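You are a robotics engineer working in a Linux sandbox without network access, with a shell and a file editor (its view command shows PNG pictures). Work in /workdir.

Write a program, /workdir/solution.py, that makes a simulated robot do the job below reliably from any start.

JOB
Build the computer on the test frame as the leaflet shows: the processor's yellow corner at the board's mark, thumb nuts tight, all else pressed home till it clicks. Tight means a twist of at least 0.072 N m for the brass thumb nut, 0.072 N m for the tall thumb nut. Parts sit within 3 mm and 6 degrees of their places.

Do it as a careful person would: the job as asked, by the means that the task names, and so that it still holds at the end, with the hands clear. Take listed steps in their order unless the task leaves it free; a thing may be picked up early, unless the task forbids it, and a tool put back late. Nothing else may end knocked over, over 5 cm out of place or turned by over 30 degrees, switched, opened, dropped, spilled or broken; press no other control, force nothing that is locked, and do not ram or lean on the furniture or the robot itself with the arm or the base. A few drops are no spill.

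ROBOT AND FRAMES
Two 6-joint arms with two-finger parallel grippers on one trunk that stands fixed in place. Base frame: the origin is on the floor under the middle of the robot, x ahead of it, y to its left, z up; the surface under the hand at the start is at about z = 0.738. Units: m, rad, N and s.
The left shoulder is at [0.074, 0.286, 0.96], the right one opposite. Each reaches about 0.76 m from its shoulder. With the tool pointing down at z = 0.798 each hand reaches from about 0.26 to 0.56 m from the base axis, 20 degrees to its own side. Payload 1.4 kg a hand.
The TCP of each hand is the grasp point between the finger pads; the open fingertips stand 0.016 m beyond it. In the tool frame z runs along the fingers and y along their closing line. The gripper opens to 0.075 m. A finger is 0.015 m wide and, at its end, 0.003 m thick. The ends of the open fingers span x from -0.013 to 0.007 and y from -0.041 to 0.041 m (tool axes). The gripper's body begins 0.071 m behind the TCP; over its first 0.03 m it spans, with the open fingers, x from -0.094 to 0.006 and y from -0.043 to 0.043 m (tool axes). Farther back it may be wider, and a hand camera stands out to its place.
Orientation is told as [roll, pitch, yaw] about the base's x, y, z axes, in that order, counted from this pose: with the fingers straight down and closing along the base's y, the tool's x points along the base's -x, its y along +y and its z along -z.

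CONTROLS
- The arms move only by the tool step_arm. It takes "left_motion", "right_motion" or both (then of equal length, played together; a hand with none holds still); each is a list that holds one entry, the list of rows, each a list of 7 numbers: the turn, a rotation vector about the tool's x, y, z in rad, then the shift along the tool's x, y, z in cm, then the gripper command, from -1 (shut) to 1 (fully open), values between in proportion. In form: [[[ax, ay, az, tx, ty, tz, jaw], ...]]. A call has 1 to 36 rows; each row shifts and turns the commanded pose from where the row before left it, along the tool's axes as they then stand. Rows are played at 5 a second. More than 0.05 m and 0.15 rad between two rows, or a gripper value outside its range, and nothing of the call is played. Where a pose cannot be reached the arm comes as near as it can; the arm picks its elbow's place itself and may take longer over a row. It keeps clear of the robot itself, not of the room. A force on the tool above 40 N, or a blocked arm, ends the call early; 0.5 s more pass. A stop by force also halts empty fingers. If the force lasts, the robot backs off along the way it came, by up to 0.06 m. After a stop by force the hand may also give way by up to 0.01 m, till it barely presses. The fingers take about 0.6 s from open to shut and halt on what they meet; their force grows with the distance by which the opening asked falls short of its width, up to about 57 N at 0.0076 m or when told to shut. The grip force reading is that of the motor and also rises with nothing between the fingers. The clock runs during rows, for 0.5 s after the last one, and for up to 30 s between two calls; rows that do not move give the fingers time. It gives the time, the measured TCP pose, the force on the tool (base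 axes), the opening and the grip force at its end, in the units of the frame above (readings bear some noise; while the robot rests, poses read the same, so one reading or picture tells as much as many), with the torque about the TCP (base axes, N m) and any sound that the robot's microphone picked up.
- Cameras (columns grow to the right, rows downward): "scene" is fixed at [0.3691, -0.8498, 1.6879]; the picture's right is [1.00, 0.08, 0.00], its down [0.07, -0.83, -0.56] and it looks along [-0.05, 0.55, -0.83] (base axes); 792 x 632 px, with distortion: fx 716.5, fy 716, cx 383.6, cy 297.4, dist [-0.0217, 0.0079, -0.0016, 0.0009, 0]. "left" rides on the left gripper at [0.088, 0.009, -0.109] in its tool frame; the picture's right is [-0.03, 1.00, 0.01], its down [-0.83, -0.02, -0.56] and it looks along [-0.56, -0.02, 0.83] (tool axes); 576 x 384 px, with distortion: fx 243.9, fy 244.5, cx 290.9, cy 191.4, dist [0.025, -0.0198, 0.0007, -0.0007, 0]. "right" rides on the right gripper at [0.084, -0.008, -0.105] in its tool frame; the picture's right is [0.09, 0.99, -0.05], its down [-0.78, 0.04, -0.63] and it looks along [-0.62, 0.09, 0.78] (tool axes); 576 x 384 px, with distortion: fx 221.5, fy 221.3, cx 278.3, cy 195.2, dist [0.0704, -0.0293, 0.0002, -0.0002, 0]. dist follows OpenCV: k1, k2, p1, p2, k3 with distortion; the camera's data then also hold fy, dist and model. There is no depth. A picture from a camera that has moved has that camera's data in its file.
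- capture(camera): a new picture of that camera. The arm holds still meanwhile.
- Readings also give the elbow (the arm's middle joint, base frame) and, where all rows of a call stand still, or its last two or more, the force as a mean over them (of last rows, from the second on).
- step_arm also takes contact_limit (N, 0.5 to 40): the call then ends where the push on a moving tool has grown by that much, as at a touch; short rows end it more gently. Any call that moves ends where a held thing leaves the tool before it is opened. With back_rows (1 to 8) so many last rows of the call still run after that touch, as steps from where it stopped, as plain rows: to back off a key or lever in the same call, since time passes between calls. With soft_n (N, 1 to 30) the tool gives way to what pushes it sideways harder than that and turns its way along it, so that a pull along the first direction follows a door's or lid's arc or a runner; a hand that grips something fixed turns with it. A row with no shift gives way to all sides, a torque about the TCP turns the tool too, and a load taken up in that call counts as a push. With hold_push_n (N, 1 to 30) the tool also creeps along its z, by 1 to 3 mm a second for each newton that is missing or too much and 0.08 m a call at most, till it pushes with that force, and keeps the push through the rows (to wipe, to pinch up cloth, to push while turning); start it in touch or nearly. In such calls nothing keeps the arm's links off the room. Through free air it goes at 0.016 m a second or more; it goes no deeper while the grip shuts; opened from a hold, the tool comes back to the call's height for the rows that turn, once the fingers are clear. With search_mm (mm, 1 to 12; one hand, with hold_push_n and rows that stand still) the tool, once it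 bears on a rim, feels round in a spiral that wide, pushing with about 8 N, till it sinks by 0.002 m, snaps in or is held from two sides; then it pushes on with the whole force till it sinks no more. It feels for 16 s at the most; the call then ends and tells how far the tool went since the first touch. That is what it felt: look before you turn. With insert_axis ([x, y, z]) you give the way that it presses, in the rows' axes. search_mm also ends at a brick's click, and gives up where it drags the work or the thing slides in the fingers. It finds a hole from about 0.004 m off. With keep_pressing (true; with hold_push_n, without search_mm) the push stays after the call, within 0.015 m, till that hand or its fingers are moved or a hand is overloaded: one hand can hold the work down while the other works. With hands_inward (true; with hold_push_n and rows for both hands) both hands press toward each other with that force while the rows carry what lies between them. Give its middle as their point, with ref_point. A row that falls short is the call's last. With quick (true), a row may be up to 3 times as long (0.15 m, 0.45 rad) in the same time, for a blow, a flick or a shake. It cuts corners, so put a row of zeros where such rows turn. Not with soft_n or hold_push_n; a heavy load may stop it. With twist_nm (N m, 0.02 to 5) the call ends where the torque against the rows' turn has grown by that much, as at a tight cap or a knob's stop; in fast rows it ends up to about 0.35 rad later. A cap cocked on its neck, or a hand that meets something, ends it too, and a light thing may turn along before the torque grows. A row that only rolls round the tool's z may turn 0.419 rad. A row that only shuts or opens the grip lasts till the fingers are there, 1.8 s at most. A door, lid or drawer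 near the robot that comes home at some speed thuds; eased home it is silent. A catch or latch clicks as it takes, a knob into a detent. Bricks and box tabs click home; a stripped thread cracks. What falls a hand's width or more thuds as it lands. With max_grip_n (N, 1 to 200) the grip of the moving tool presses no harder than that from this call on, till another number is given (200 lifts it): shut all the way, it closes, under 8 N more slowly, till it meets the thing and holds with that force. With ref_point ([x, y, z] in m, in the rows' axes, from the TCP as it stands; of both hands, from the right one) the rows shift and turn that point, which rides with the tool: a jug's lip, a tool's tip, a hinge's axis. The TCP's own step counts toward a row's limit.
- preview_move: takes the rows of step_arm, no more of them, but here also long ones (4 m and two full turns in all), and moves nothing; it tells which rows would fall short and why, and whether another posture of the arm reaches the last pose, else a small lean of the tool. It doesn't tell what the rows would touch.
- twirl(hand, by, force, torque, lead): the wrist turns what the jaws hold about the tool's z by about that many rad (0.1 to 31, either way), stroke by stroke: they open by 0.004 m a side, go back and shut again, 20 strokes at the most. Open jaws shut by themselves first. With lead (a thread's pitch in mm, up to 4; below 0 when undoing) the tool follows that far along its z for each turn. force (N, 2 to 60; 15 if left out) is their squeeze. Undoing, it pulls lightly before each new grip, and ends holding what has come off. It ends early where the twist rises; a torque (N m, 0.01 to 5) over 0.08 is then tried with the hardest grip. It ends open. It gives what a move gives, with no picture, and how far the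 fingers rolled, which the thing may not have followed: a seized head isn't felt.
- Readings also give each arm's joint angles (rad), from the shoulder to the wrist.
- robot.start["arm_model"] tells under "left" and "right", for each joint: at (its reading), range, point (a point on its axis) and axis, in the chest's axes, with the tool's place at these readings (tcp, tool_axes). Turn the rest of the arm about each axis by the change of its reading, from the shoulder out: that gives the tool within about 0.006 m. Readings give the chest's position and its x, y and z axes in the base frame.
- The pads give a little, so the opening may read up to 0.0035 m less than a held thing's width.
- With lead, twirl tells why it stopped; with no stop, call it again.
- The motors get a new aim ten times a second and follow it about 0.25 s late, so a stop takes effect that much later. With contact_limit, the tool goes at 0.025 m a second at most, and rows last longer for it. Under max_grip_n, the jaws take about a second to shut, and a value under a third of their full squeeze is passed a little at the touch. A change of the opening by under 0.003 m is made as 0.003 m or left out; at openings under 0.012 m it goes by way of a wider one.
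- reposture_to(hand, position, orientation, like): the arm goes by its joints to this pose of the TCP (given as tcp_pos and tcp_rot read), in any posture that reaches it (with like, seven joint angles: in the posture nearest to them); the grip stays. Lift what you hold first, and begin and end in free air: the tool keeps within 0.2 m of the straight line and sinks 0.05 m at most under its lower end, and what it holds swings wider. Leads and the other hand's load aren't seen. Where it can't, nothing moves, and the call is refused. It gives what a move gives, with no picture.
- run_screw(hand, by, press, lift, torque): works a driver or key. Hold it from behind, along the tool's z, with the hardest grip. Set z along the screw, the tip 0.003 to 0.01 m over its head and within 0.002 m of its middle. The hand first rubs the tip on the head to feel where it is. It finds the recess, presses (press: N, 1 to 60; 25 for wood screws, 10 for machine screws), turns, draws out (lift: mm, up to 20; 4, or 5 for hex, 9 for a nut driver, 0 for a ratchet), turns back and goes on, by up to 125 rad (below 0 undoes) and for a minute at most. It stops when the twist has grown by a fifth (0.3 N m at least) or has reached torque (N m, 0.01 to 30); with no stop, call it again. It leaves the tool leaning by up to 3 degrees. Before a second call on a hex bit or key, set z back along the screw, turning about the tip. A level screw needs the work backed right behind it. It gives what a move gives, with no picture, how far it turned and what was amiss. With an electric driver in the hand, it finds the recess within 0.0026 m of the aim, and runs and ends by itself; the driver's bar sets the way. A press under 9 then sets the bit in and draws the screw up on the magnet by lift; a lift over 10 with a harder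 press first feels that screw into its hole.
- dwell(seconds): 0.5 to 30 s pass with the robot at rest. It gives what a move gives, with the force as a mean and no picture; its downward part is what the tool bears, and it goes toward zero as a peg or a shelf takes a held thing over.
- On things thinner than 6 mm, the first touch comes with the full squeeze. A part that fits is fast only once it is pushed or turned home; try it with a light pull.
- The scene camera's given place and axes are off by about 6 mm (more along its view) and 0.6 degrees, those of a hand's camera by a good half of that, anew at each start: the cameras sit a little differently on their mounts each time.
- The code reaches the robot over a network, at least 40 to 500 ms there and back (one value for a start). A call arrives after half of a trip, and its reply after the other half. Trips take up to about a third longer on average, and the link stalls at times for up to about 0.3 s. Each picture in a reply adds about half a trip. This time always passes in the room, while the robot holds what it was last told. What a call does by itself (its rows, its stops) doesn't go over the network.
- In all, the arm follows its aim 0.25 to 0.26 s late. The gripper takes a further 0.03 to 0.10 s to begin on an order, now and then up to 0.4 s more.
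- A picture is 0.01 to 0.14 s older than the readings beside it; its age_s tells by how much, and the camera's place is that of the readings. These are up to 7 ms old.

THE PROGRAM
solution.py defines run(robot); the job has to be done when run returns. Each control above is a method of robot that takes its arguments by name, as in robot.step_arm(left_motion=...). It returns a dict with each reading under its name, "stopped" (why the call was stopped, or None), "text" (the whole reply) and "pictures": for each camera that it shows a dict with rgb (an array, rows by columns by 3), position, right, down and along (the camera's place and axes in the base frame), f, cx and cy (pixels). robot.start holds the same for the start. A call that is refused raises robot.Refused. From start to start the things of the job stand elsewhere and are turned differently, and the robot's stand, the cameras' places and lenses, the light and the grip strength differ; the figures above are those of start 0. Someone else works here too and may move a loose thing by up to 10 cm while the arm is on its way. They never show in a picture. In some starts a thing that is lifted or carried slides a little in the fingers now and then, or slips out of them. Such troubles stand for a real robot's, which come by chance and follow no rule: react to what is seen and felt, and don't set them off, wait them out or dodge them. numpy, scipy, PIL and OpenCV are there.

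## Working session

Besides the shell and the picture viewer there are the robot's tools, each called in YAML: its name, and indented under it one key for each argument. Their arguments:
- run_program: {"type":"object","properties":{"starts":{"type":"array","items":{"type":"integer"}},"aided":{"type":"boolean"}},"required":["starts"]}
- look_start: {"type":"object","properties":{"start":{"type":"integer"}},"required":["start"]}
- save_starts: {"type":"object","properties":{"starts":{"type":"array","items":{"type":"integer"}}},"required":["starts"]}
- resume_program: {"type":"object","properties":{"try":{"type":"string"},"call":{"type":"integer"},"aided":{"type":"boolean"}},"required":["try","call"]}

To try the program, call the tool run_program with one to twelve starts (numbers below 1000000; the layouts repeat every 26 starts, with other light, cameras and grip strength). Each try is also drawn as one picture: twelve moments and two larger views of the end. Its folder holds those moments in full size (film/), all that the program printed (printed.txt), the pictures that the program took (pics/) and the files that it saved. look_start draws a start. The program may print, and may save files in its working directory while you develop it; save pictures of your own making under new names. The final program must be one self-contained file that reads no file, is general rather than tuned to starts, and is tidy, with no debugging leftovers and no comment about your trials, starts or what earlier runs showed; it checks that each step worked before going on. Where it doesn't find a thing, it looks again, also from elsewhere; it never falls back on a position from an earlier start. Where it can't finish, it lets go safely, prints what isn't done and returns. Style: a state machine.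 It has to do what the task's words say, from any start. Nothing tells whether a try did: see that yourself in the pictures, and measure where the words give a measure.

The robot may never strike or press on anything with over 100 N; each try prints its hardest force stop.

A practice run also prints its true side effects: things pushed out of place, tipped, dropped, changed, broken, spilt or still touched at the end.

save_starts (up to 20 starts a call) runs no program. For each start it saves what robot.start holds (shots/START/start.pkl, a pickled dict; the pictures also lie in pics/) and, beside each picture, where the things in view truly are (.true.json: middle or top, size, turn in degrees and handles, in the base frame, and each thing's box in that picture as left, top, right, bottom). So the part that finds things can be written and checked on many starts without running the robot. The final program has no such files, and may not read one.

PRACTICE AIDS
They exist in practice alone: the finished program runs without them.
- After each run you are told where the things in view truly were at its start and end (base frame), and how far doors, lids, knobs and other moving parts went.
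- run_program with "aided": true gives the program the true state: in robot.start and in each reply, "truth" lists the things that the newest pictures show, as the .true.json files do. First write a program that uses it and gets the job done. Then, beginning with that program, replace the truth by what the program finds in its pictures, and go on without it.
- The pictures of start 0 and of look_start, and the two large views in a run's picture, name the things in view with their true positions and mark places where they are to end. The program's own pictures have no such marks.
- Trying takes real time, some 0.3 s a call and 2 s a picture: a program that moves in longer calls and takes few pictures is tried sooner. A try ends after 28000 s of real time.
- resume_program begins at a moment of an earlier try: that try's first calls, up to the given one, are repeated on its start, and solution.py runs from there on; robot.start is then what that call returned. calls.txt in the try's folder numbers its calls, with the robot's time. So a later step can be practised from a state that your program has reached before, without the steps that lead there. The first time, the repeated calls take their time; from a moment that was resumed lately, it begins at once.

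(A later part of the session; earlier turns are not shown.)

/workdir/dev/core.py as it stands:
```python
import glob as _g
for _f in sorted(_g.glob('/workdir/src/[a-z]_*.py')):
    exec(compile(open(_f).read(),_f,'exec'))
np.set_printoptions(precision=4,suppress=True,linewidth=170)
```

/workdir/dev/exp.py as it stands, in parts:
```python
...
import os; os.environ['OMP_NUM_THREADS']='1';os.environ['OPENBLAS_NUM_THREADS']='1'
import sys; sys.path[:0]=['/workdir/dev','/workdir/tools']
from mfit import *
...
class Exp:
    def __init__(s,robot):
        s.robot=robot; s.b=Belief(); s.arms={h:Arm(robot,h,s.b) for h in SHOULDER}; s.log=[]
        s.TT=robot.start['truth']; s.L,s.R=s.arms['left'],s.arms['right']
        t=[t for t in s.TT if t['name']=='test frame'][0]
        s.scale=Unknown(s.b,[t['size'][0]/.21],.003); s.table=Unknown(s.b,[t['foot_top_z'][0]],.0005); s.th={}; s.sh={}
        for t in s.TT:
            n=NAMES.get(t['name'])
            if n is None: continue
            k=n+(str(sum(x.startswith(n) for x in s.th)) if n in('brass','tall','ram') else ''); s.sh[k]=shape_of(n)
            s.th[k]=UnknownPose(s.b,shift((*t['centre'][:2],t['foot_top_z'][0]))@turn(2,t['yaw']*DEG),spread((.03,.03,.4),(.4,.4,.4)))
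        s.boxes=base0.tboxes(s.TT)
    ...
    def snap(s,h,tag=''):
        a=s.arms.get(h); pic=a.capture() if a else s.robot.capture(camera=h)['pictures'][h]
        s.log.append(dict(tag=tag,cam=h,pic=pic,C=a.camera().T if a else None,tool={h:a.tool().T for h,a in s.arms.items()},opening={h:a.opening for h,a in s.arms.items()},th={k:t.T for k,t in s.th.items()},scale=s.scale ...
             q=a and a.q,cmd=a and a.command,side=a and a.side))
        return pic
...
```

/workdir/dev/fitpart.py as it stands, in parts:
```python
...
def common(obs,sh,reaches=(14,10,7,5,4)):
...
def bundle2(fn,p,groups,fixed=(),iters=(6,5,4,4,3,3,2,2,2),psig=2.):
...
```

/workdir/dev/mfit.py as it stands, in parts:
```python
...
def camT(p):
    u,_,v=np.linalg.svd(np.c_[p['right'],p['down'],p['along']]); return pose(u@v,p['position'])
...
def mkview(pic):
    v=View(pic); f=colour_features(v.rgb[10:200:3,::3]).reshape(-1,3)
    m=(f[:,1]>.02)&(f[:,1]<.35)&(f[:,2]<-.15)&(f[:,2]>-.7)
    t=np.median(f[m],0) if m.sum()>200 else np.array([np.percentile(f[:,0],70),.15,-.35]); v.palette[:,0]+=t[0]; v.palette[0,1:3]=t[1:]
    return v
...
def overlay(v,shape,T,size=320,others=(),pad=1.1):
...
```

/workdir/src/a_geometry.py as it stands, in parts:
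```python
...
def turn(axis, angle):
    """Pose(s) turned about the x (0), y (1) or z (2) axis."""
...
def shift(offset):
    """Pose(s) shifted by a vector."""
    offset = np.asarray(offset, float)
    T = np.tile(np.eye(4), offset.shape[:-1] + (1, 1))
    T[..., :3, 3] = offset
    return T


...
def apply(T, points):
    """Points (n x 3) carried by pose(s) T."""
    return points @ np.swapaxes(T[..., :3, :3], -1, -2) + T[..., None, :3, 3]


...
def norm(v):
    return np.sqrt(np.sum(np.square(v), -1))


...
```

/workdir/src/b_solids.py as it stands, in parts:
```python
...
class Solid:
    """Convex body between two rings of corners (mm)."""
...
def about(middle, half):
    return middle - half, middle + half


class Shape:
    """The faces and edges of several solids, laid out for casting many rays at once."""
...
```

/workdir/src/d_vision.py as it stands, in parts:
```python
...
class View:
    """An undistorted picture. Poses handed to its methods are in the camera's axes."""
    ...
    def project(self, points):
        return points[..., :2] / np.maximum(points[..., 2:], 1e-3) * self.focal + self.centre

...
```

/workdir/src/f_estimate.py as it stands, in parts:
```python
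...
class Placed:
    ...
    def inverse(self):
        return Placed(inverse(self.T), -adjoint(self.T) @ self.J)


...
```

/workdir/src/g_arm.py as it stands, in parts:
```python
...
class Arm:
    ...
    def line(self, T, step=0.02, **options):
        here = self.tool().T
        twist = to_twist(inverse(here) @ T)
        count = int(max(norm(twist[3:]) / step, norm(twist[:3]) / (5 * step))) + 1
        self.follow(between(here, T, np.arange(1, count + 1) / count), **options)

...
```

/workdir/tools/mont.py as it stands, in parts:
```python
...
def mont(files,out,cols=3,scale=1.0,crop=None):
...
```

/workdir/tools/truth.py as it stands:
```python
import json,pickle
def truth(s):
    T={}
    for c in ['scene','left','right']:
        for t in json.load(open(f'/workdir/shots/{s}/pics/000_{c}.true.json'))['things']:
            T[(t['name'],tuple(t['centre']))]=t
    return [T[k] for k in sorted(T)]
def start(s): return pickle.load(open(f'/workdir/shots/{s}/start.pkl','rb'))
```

View /workdir/v/a.png

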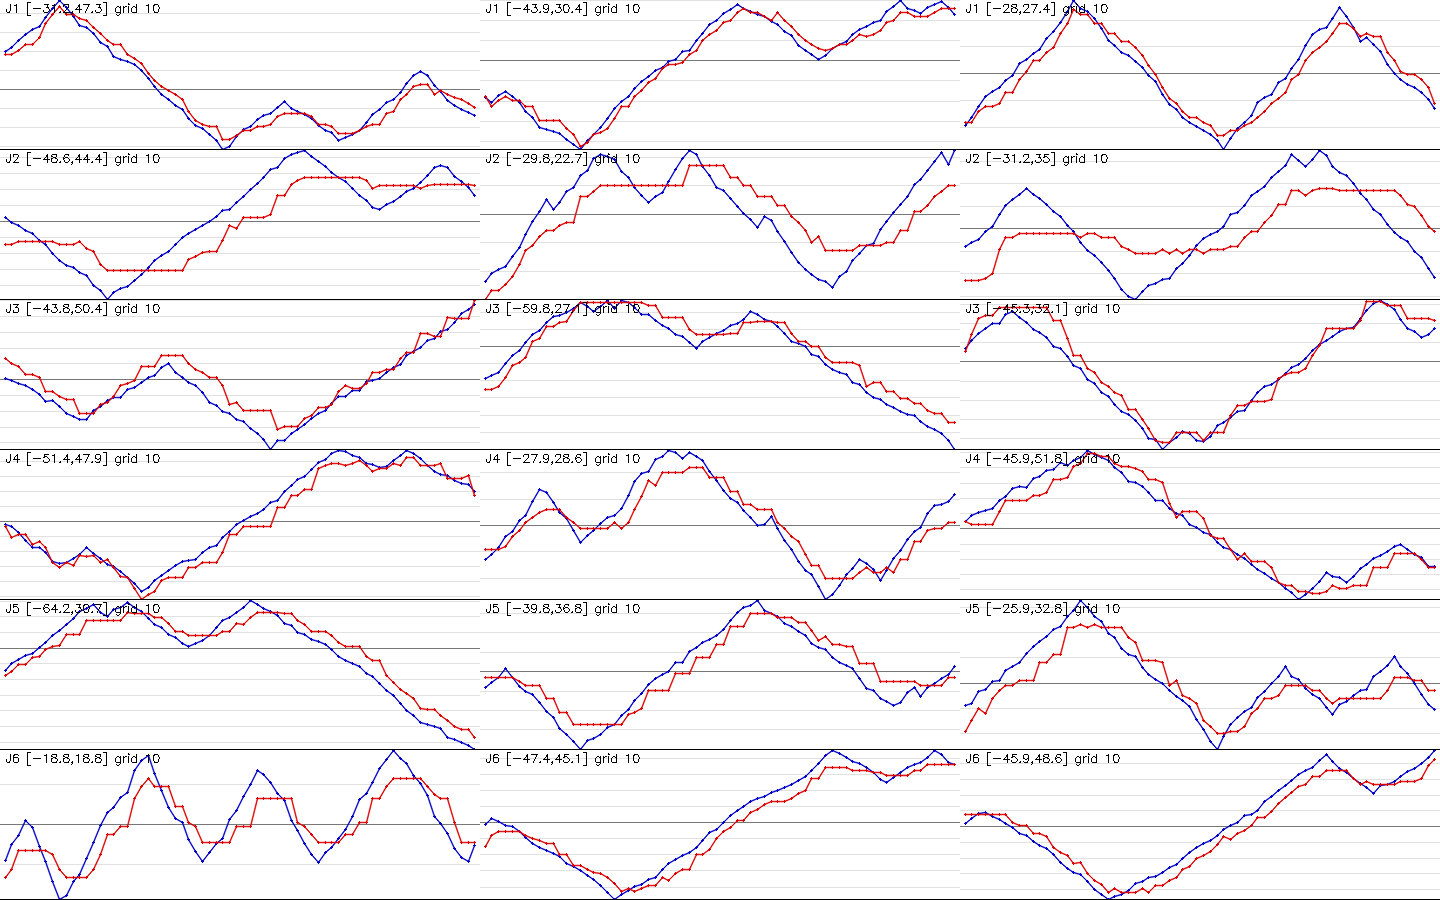

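```bash
cd /workdir && cat > /tmp/a.py <<'E'
import sys; sys.path[:0]=['/workdir/dev','/workdir/tools']
from fitpart import *
from truth import truth
L=pickle.load(open('runs/012_start0/log.pkl','rb'))
print([(i,l['tag']) for i,l in enumerate(L) if l['tag'][:3] in('ram','sti','tra')])
for s in range(26):
    T=truth(s); r=[t for t in T if 'memory' in t['name']]; k=[t for t in T if 'stick' in t['name']]
    f=[t for t in T if 'frame' in t['name']]
    if len(r)==2 and k and f:
        sc=f[0]['size'][0]/.21
        c=(np.array(r[0]['centre'])+r[1]['centre'])/2; R=turn(2,r[0]['yaw']*DEG)[:3,:3]; d=(k[0]['centre']-c)@R
        print(s,round(sc,3),(d*np.sign(-d[1])*1e3/sc).round(1),round((k[0]['yaw']-r[0]['yaw'])%360),round((r[1]['yaw']-r[0]['yaw'])%360),(np.array(k[0]['size'])*1e3/sc).round(1),((np.array(k[0]['foot_top_z'])-f[0]['foot_top_z'][0])*1e3/sc).round(1),((np.array(r[0]['foot_top_z'])-f[0]['foot_top_z'][0])*1e3/sc).round(1),round(norm(np.array(r[0]['centre'])-r[1]['centre'])*1e3/sc,1),r[0]['tilt'],k[0]['tilt'])
ims=[]
for i,l in enumerate(L):
    if l['tag'][:3] in('ram','sti','tra'):
        im=l['pic']['rgb'][:210,140:440,::-1]; im=cv2.resize(im,None,fx=1.6,fy=1.6,interpolation=cv2.INTER_CUBIC); im=(255*(im/255.)**.75).astype(np.uint8); cv2.putText(im,str(i),(5,20),0,.7,(0,255,255),2); ims.append(im)
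mont(ims[:9],'v/a.png',3)
E
python /tmp/a.py
```

```text
[(78, 'ram0'), (79, 'ram0'), (80, 'ram0'), (81, 'ram0'), (82, 'ram0'), (83, 'ram0'), (84, 'ram0')]
```

View /workdir/v/a.png

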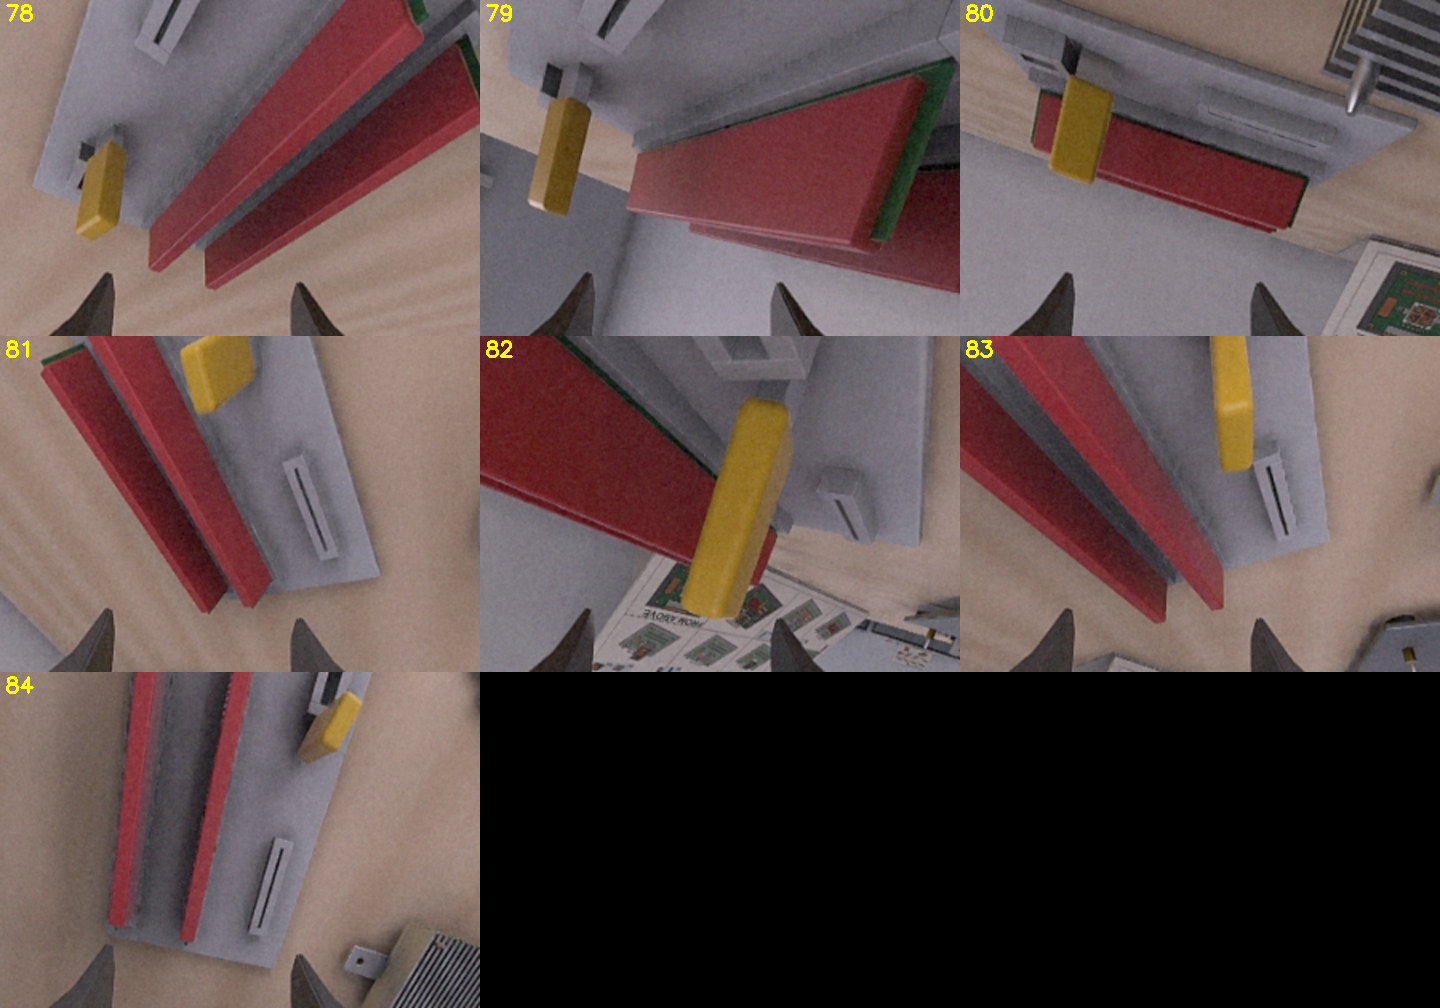

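```bash
cd /workdir && cat > /tmp/a.py <<'E'
import sys; sys.path[:0]=['/workdir/dev','/workdir/tools']
from fitpart import *
from truth import truth,start
ims=[]
for s in range(28):
    T=truth(s); r=[t for t in T if 'memory' in t['name']]
    if not r: continue
    c=np.mean([t['centre'] for t in r],0); p=start(s)['pictures']['scene']; v=View(p); X=apply(inverse(camT(p)),c[None]); u=v.project(X)[0]; rad=.11*v.focal[0]/X[0,2]; sz=200; k=sz/2/rad
    im=cv2.warpAffine(np.clip(v.rgb[:,:,::-1],0,255),np.array([[k,0,sz/2-k*u[0]],[0,k,sz/2-k*u[1]]]),(sz,sz),flags=cv2.INTER_CUBIC).clip(0,255).astype(np.uint8); cv2.putText(im,str(s),(5,20),0,.6,(0,255,255),2); ims.append(im)
mont(ims,'v/a.png',7)
E
python /tmp/a.py; ls runs
```

```text
003_start5
004_start5
005_start23
006_start23
007_start23
007_start5
008_start0
008_start23
008_start6
009_start0
009_start23
009_start6
010_start0
011_start0
012_start0
013_start0
```

View /workdir/v/a.png

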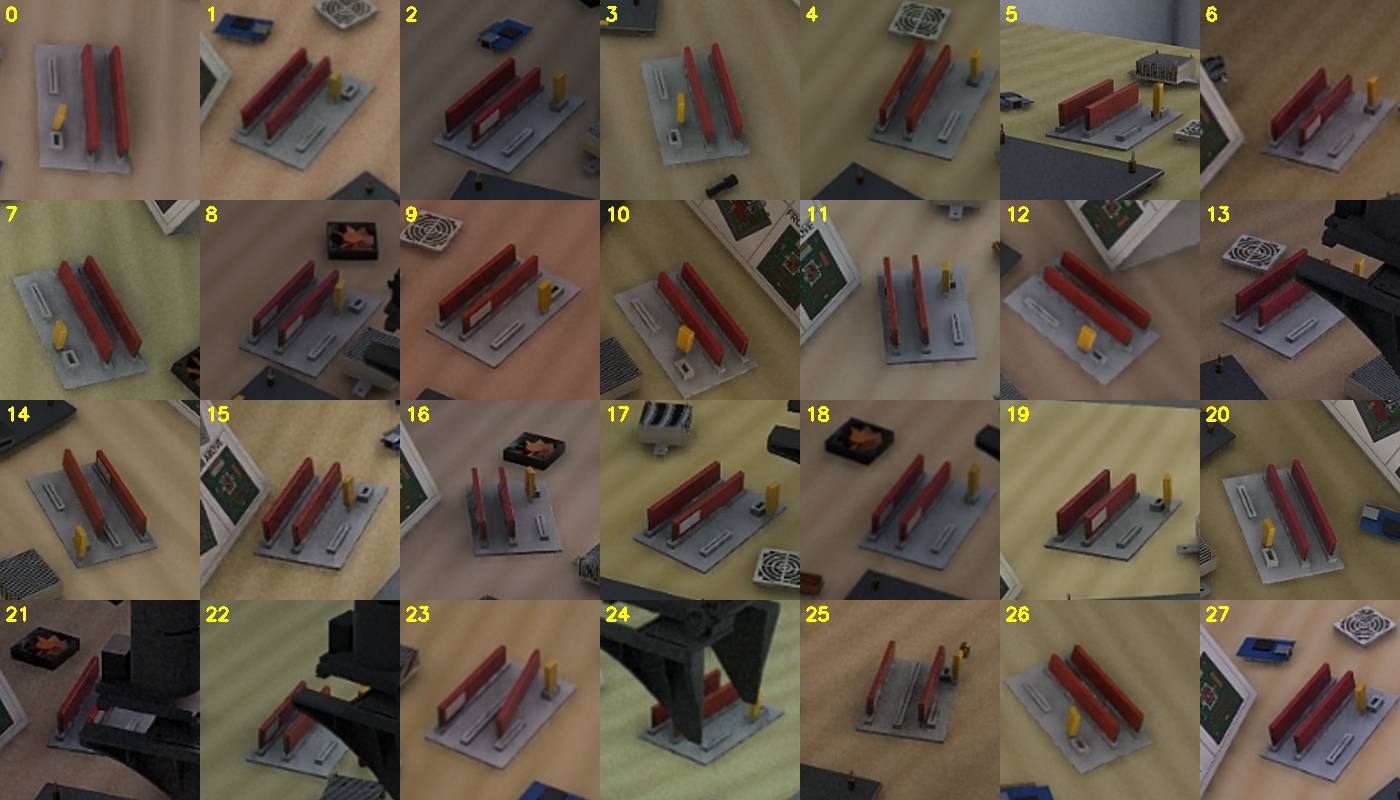

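```bash
cd /workdir && cat >> dev/pmodels.py <<'E'

def moved(S,T):
    out=[]
    for s in S:
        c=apply(T,s.corners/MM); n=len(c)//2; out.append(Solid(c[:n],c[n:],s.material,s.smooth))
    return out
def trayset(p):
    z=p('z',3); ry=p('ry',16.5)
    S=[box(p('hx',75),(p('y0',-70),p('y1',25)),(0,z),'grey')]
    R=[box(p('px',66.7),.6,(0,p('z1',31)),'green'),box(p('rx',64),p('rhy',3.4),(p('z0',7),p('z2',33)),'red')]
    for y in(-ry,ry): S+=[box(p('sx',69),about(y,p('sy',3.7)),(z,p('sz',9.6)),'grey')]+moved(R,shift((0,y,z)))
    S+=[box(about(p('cx',32),p('chx',23.3)),about(p('cy',-50),p('chy',3.7)),(z,p('cz',9.6)),'grey'),box(about(p('cx',32),20.5),about(p('cy',-50),1),(p('cz',9.6),p('cz',9.6)+.04),'black')]
    S+=[box(about(p('ux',-40),p('uhx',9)),about(p('uy',-50),p('uhy',5)),(z,p('uz',13)),'grey'),box(about(p('ux',-40),6.3),about(p('uy',-50),2.5),(p('uz',13),p('uz',13)+.04),'black')]
    S+=moved([box(6,2.25,(0,p('k0',12)),'steel'),box(p('kx',8.5),p('ky',4),(p('k0',12),p('k1',52)),'yellow')],shift((p('kpx',-28),p('kpy',-45),z))@turn(2,p('kyaw',0)*DEG*5))
    return S
E
cat > /tmp/a.py <<'E'
import sys; sys.path[:0]=['/workdir/dev','/workdir/tools']
from fitpart import *
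L=pickle.load(open('runs/012_start0/log.pkl','rb'))
obs=[]
for i in range(78,85):
    l=L[i]; v=mkview(l['pic']); v.valid[175:]=False
    A,B=l['th']['ram0'],l['th']['ram1']; T=A.copy(); T[:3,3]=(A[:3,3]+B[:3,3])/2
    if T[1,0]<0: T=T@turn(2,np.pi)
    G=inverse(l['C'])@T; G[:3,3]/=l['scale']; obs.append([v,G@shift((0,0,-3*MM)),i])
print((A[2,3]-l['th']['frame'][2,3])/l['scale'])
p=P(); sh=Shape(pmodels.trayset(p)); common(obs,sh)
sh=bundle2(pmodels.trayset,p,[obs],iters=(12,10,8,8,6,6,5,4,4,3,3,2,2),psig=4)
mont([overlay(o[0],sh,o[1],380,pad=.9) for o in obs],'v/a.png',4)
E
python /tmp/a.py
```

```text
0.004219932986097413
trayset z=1.97  ry=16.56  hx=75.95  y0=-62.92  y1=22.30  px=66.59  z1=29.25  rx=63.92  rhy=3.54  z0=6.85  z2=31.02  sx=69.88  sy=6.07  sz=6.92  cx=30.84(0.3)  chx=22.69(0.3)  cy=-51.99  chy=1.72(0.4)  cz=4.72(0.3)  ux=-40.72(0.6)  uhx=8.37(0.9)  uy=-54.52(1.6)  uhy=2.57(0.3)  uz=5.50(1.5)  k0=13.42(0.3)  kx=8.68  ky=2.70  k1=49.10  kpx=-27.53  kpy=-46.17  kyaw=0.85
```

View /workdir/v/a.png

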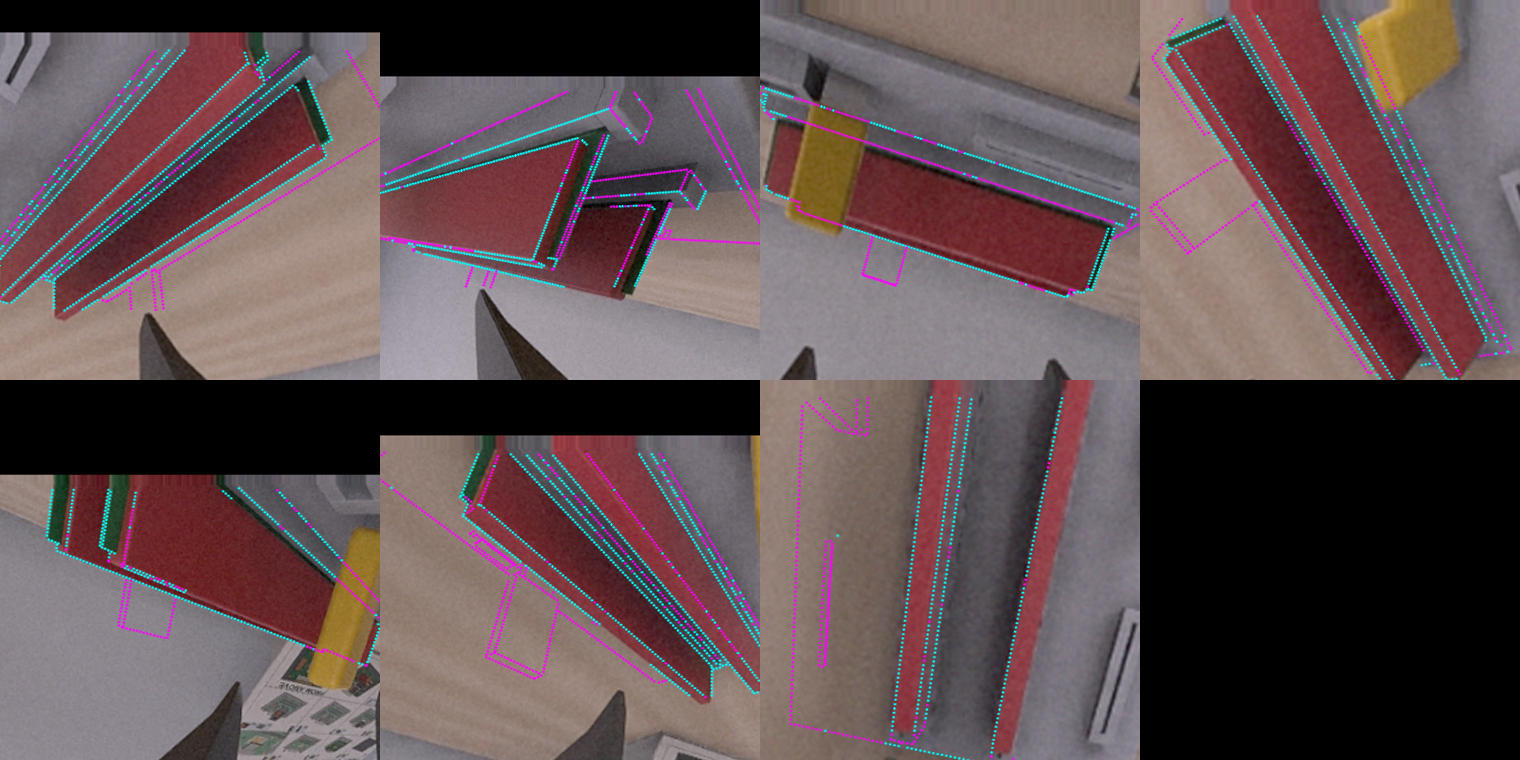

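```bash
cd /workdir && sed -i 's/if T\[1,0\]<0/if T[1,0]>0/; s/-3\*MM/-4*MM/; s/p=P();/p=P(dict(z=4,ux=40,cx=-30,kpx=29,kpy=-46,sz=10.6,cz=10.6,uz=13,z1=29.5,z2=31.3,k1=50,y0=-72));/' /tmp/a.py && python /tmp/a.py
```

```text
0.004219932986097413
trayset z=3.21  ux=36.49  cx=-30.63  kpx=30.00  kpy=-49.47  sz=7.80  cz=6.82  uz=10.47  z1=29.66  z2=31.59  k1=52.01  y0=-72.62  ry=16.58  hx=77.40  y1=25.56  px=66.73  rx=64.06  rhy=3.45  z0=7.12  sx=69.90  sy=4.93  chx=19.77  cy=-48.78  chy=4.89  uhx=8.77  uy=-51.25  uhy=4.77  k0=9.90  kx=7.52  ky=5.34  kyaw=2.40
```

View /workdir/v/a.png

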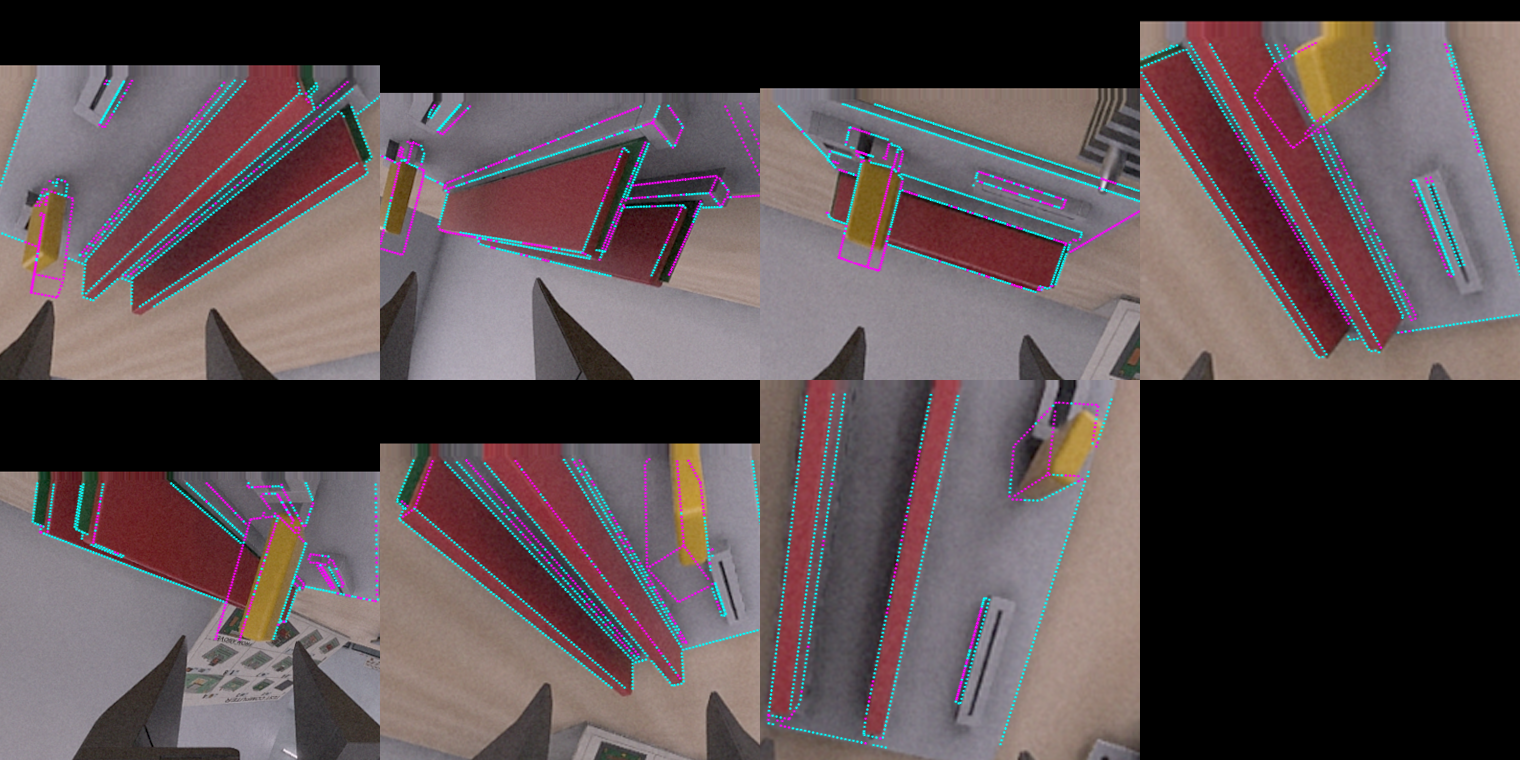

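```bash
cd /workdir && sed -i 's/p=P(dict([^)]*));/p=P(dict(z=3.5,ux=42,uy=-53,cx=-35,cy=-53,kpx=29.5,kpy=-51,kyaw=1,sz=9.5,cz=9.5,uz=12,z1=29.6,z2=31.5,k1=43,k0=11,kx=8,ky=3.7,y0=-72.6,hx=77.4,y1=25.5,sx=70,sy=4));/; s/iters=(12,10,8,8,6,6,/iters=(8,6,6,5,5,/' /tmp/a.py && python /tmp/a.py
```

```text
0.004219932986097413
trayset z=3.13  ux=42.52  uy=-54.30  cx=-34.28  cy=-54.74  kpx=30.75  kpy=-53.37  kyaw=-2.39  sz=8.60  cz=9.00  uz=12.25  z1=30.54  z2=32.40  k1=43.01  k0=10.51  kx=8.07  ky=3.82  y0=-72.42  hx=78.52  y1=26.15  sx=70.59  sy=5.09  ry=16.51  px=66.46  rx=63.83  rhy=3.47  z0=8.01  chx=25.01  chy=1.56  uhx=7.74  uhy=5.23
```

View /workdir/v/a.png

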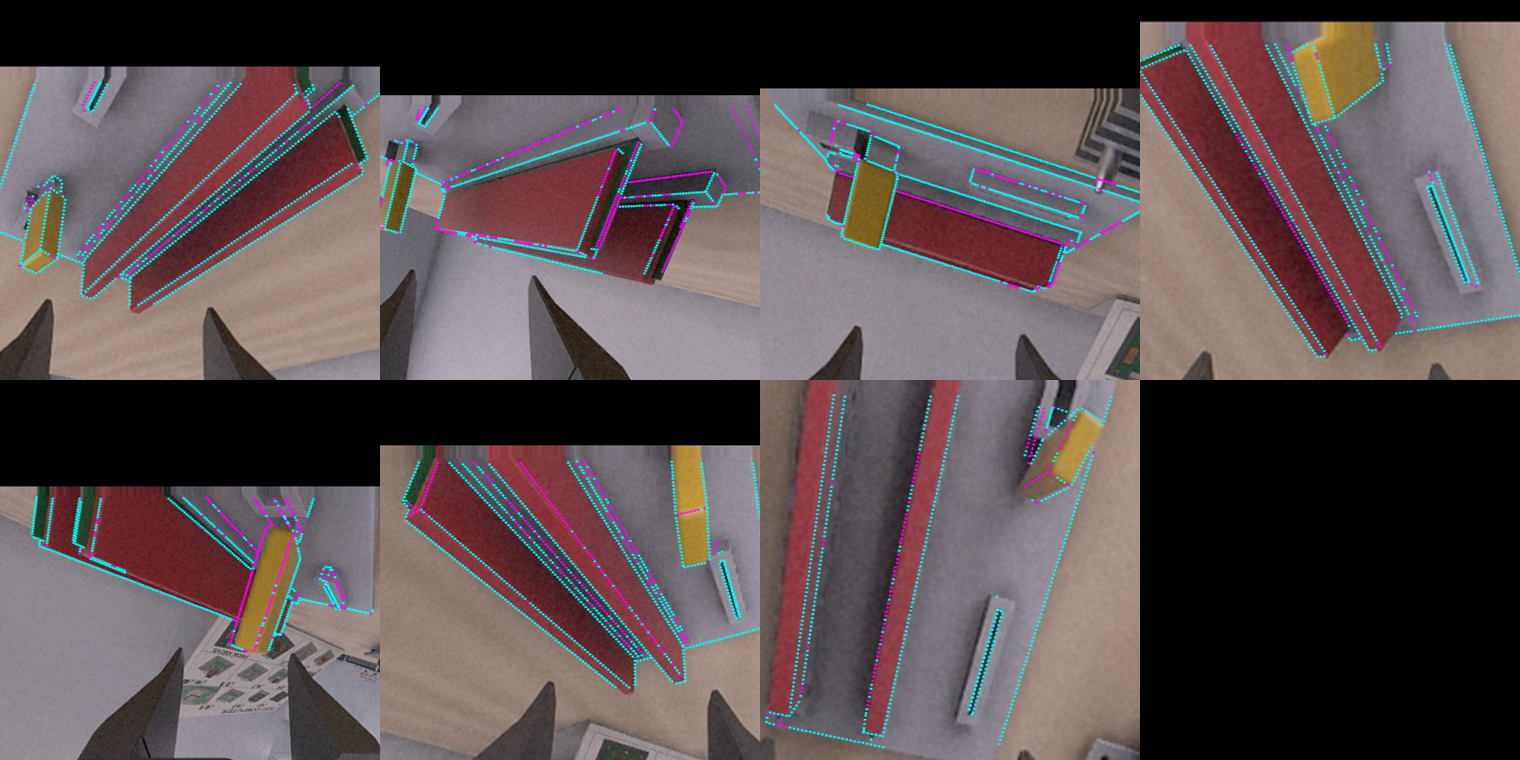

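```bash
cd /workdir && cat > /tmp/a.py <<'E'
import sys; sys.path[:0]=['/workdir/dev','/workdir/tools']
from fitpart import *
from truth import truth,start
ims=[]; res=.0052
def px(p): return (int((.75-p[1])/res),int((1.0-p[0])/res))
for s in range(26):
    T=truth(s); z=min(t['foot_top_z'][0] for t in T)
    p=start(s)['pictures']['scene']; v=View(p); ys=np.arange(.75,-.8,-res); xs=np.arange(1.,.15,-res); Y,X=np.meshgrid(ys,xs)
    U=v.project(apply(inverse(camT(p)),np.c_[X.ravel(),Y.ravel(),np.full(X.size,z)])).reshape(*X.shape,2).astype(np.float32)
    im=cv2.remap(cv2.GaussianBlur(v.rgb[:,:,::-1].copy(),(0,0),1),U,None,cv2.INTER_LINEAR); im=(255*(im.clip(0,255)/255)**.6).astype(np.uint8)
    for t in T:
        a,b=np.array(t['size'][:2])/2; C=apply(shift(t['centre'])@turn(2,t['yaw']*DEG),np.array([[a,b,0],[-a,b,0],[-a,-b,0],[a,-b,0]]))
        col=(255,0,0) if 'frame' in t['name'] else (0,200,0) if 'mainb' in t['name'] else (0,255,255) if 'brass' in t['name'] else (255,0,255) if 'tall' in t['name'] else (0,0,255)
        cv2.polylines(im,[np.array([px(c) for c in C])],True,col,1)
        if 'frame' in t['name'] or 'mainb' in t['name']: cv2.line(im,px(C[0]),px(C[1]),col,3)
    for h in SHOULDER: cv2.circle(im,px(SHOULDER[h]),int(.52/res),(255,255,255),1)
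    cv2.putText(im,str(s),(5,20),0,.6,(0,255,255),2); ims.append(im)
mont(ims[:25],'v/a.png',5)
E
python /tmp/a.py
```

```text
(no output)
```

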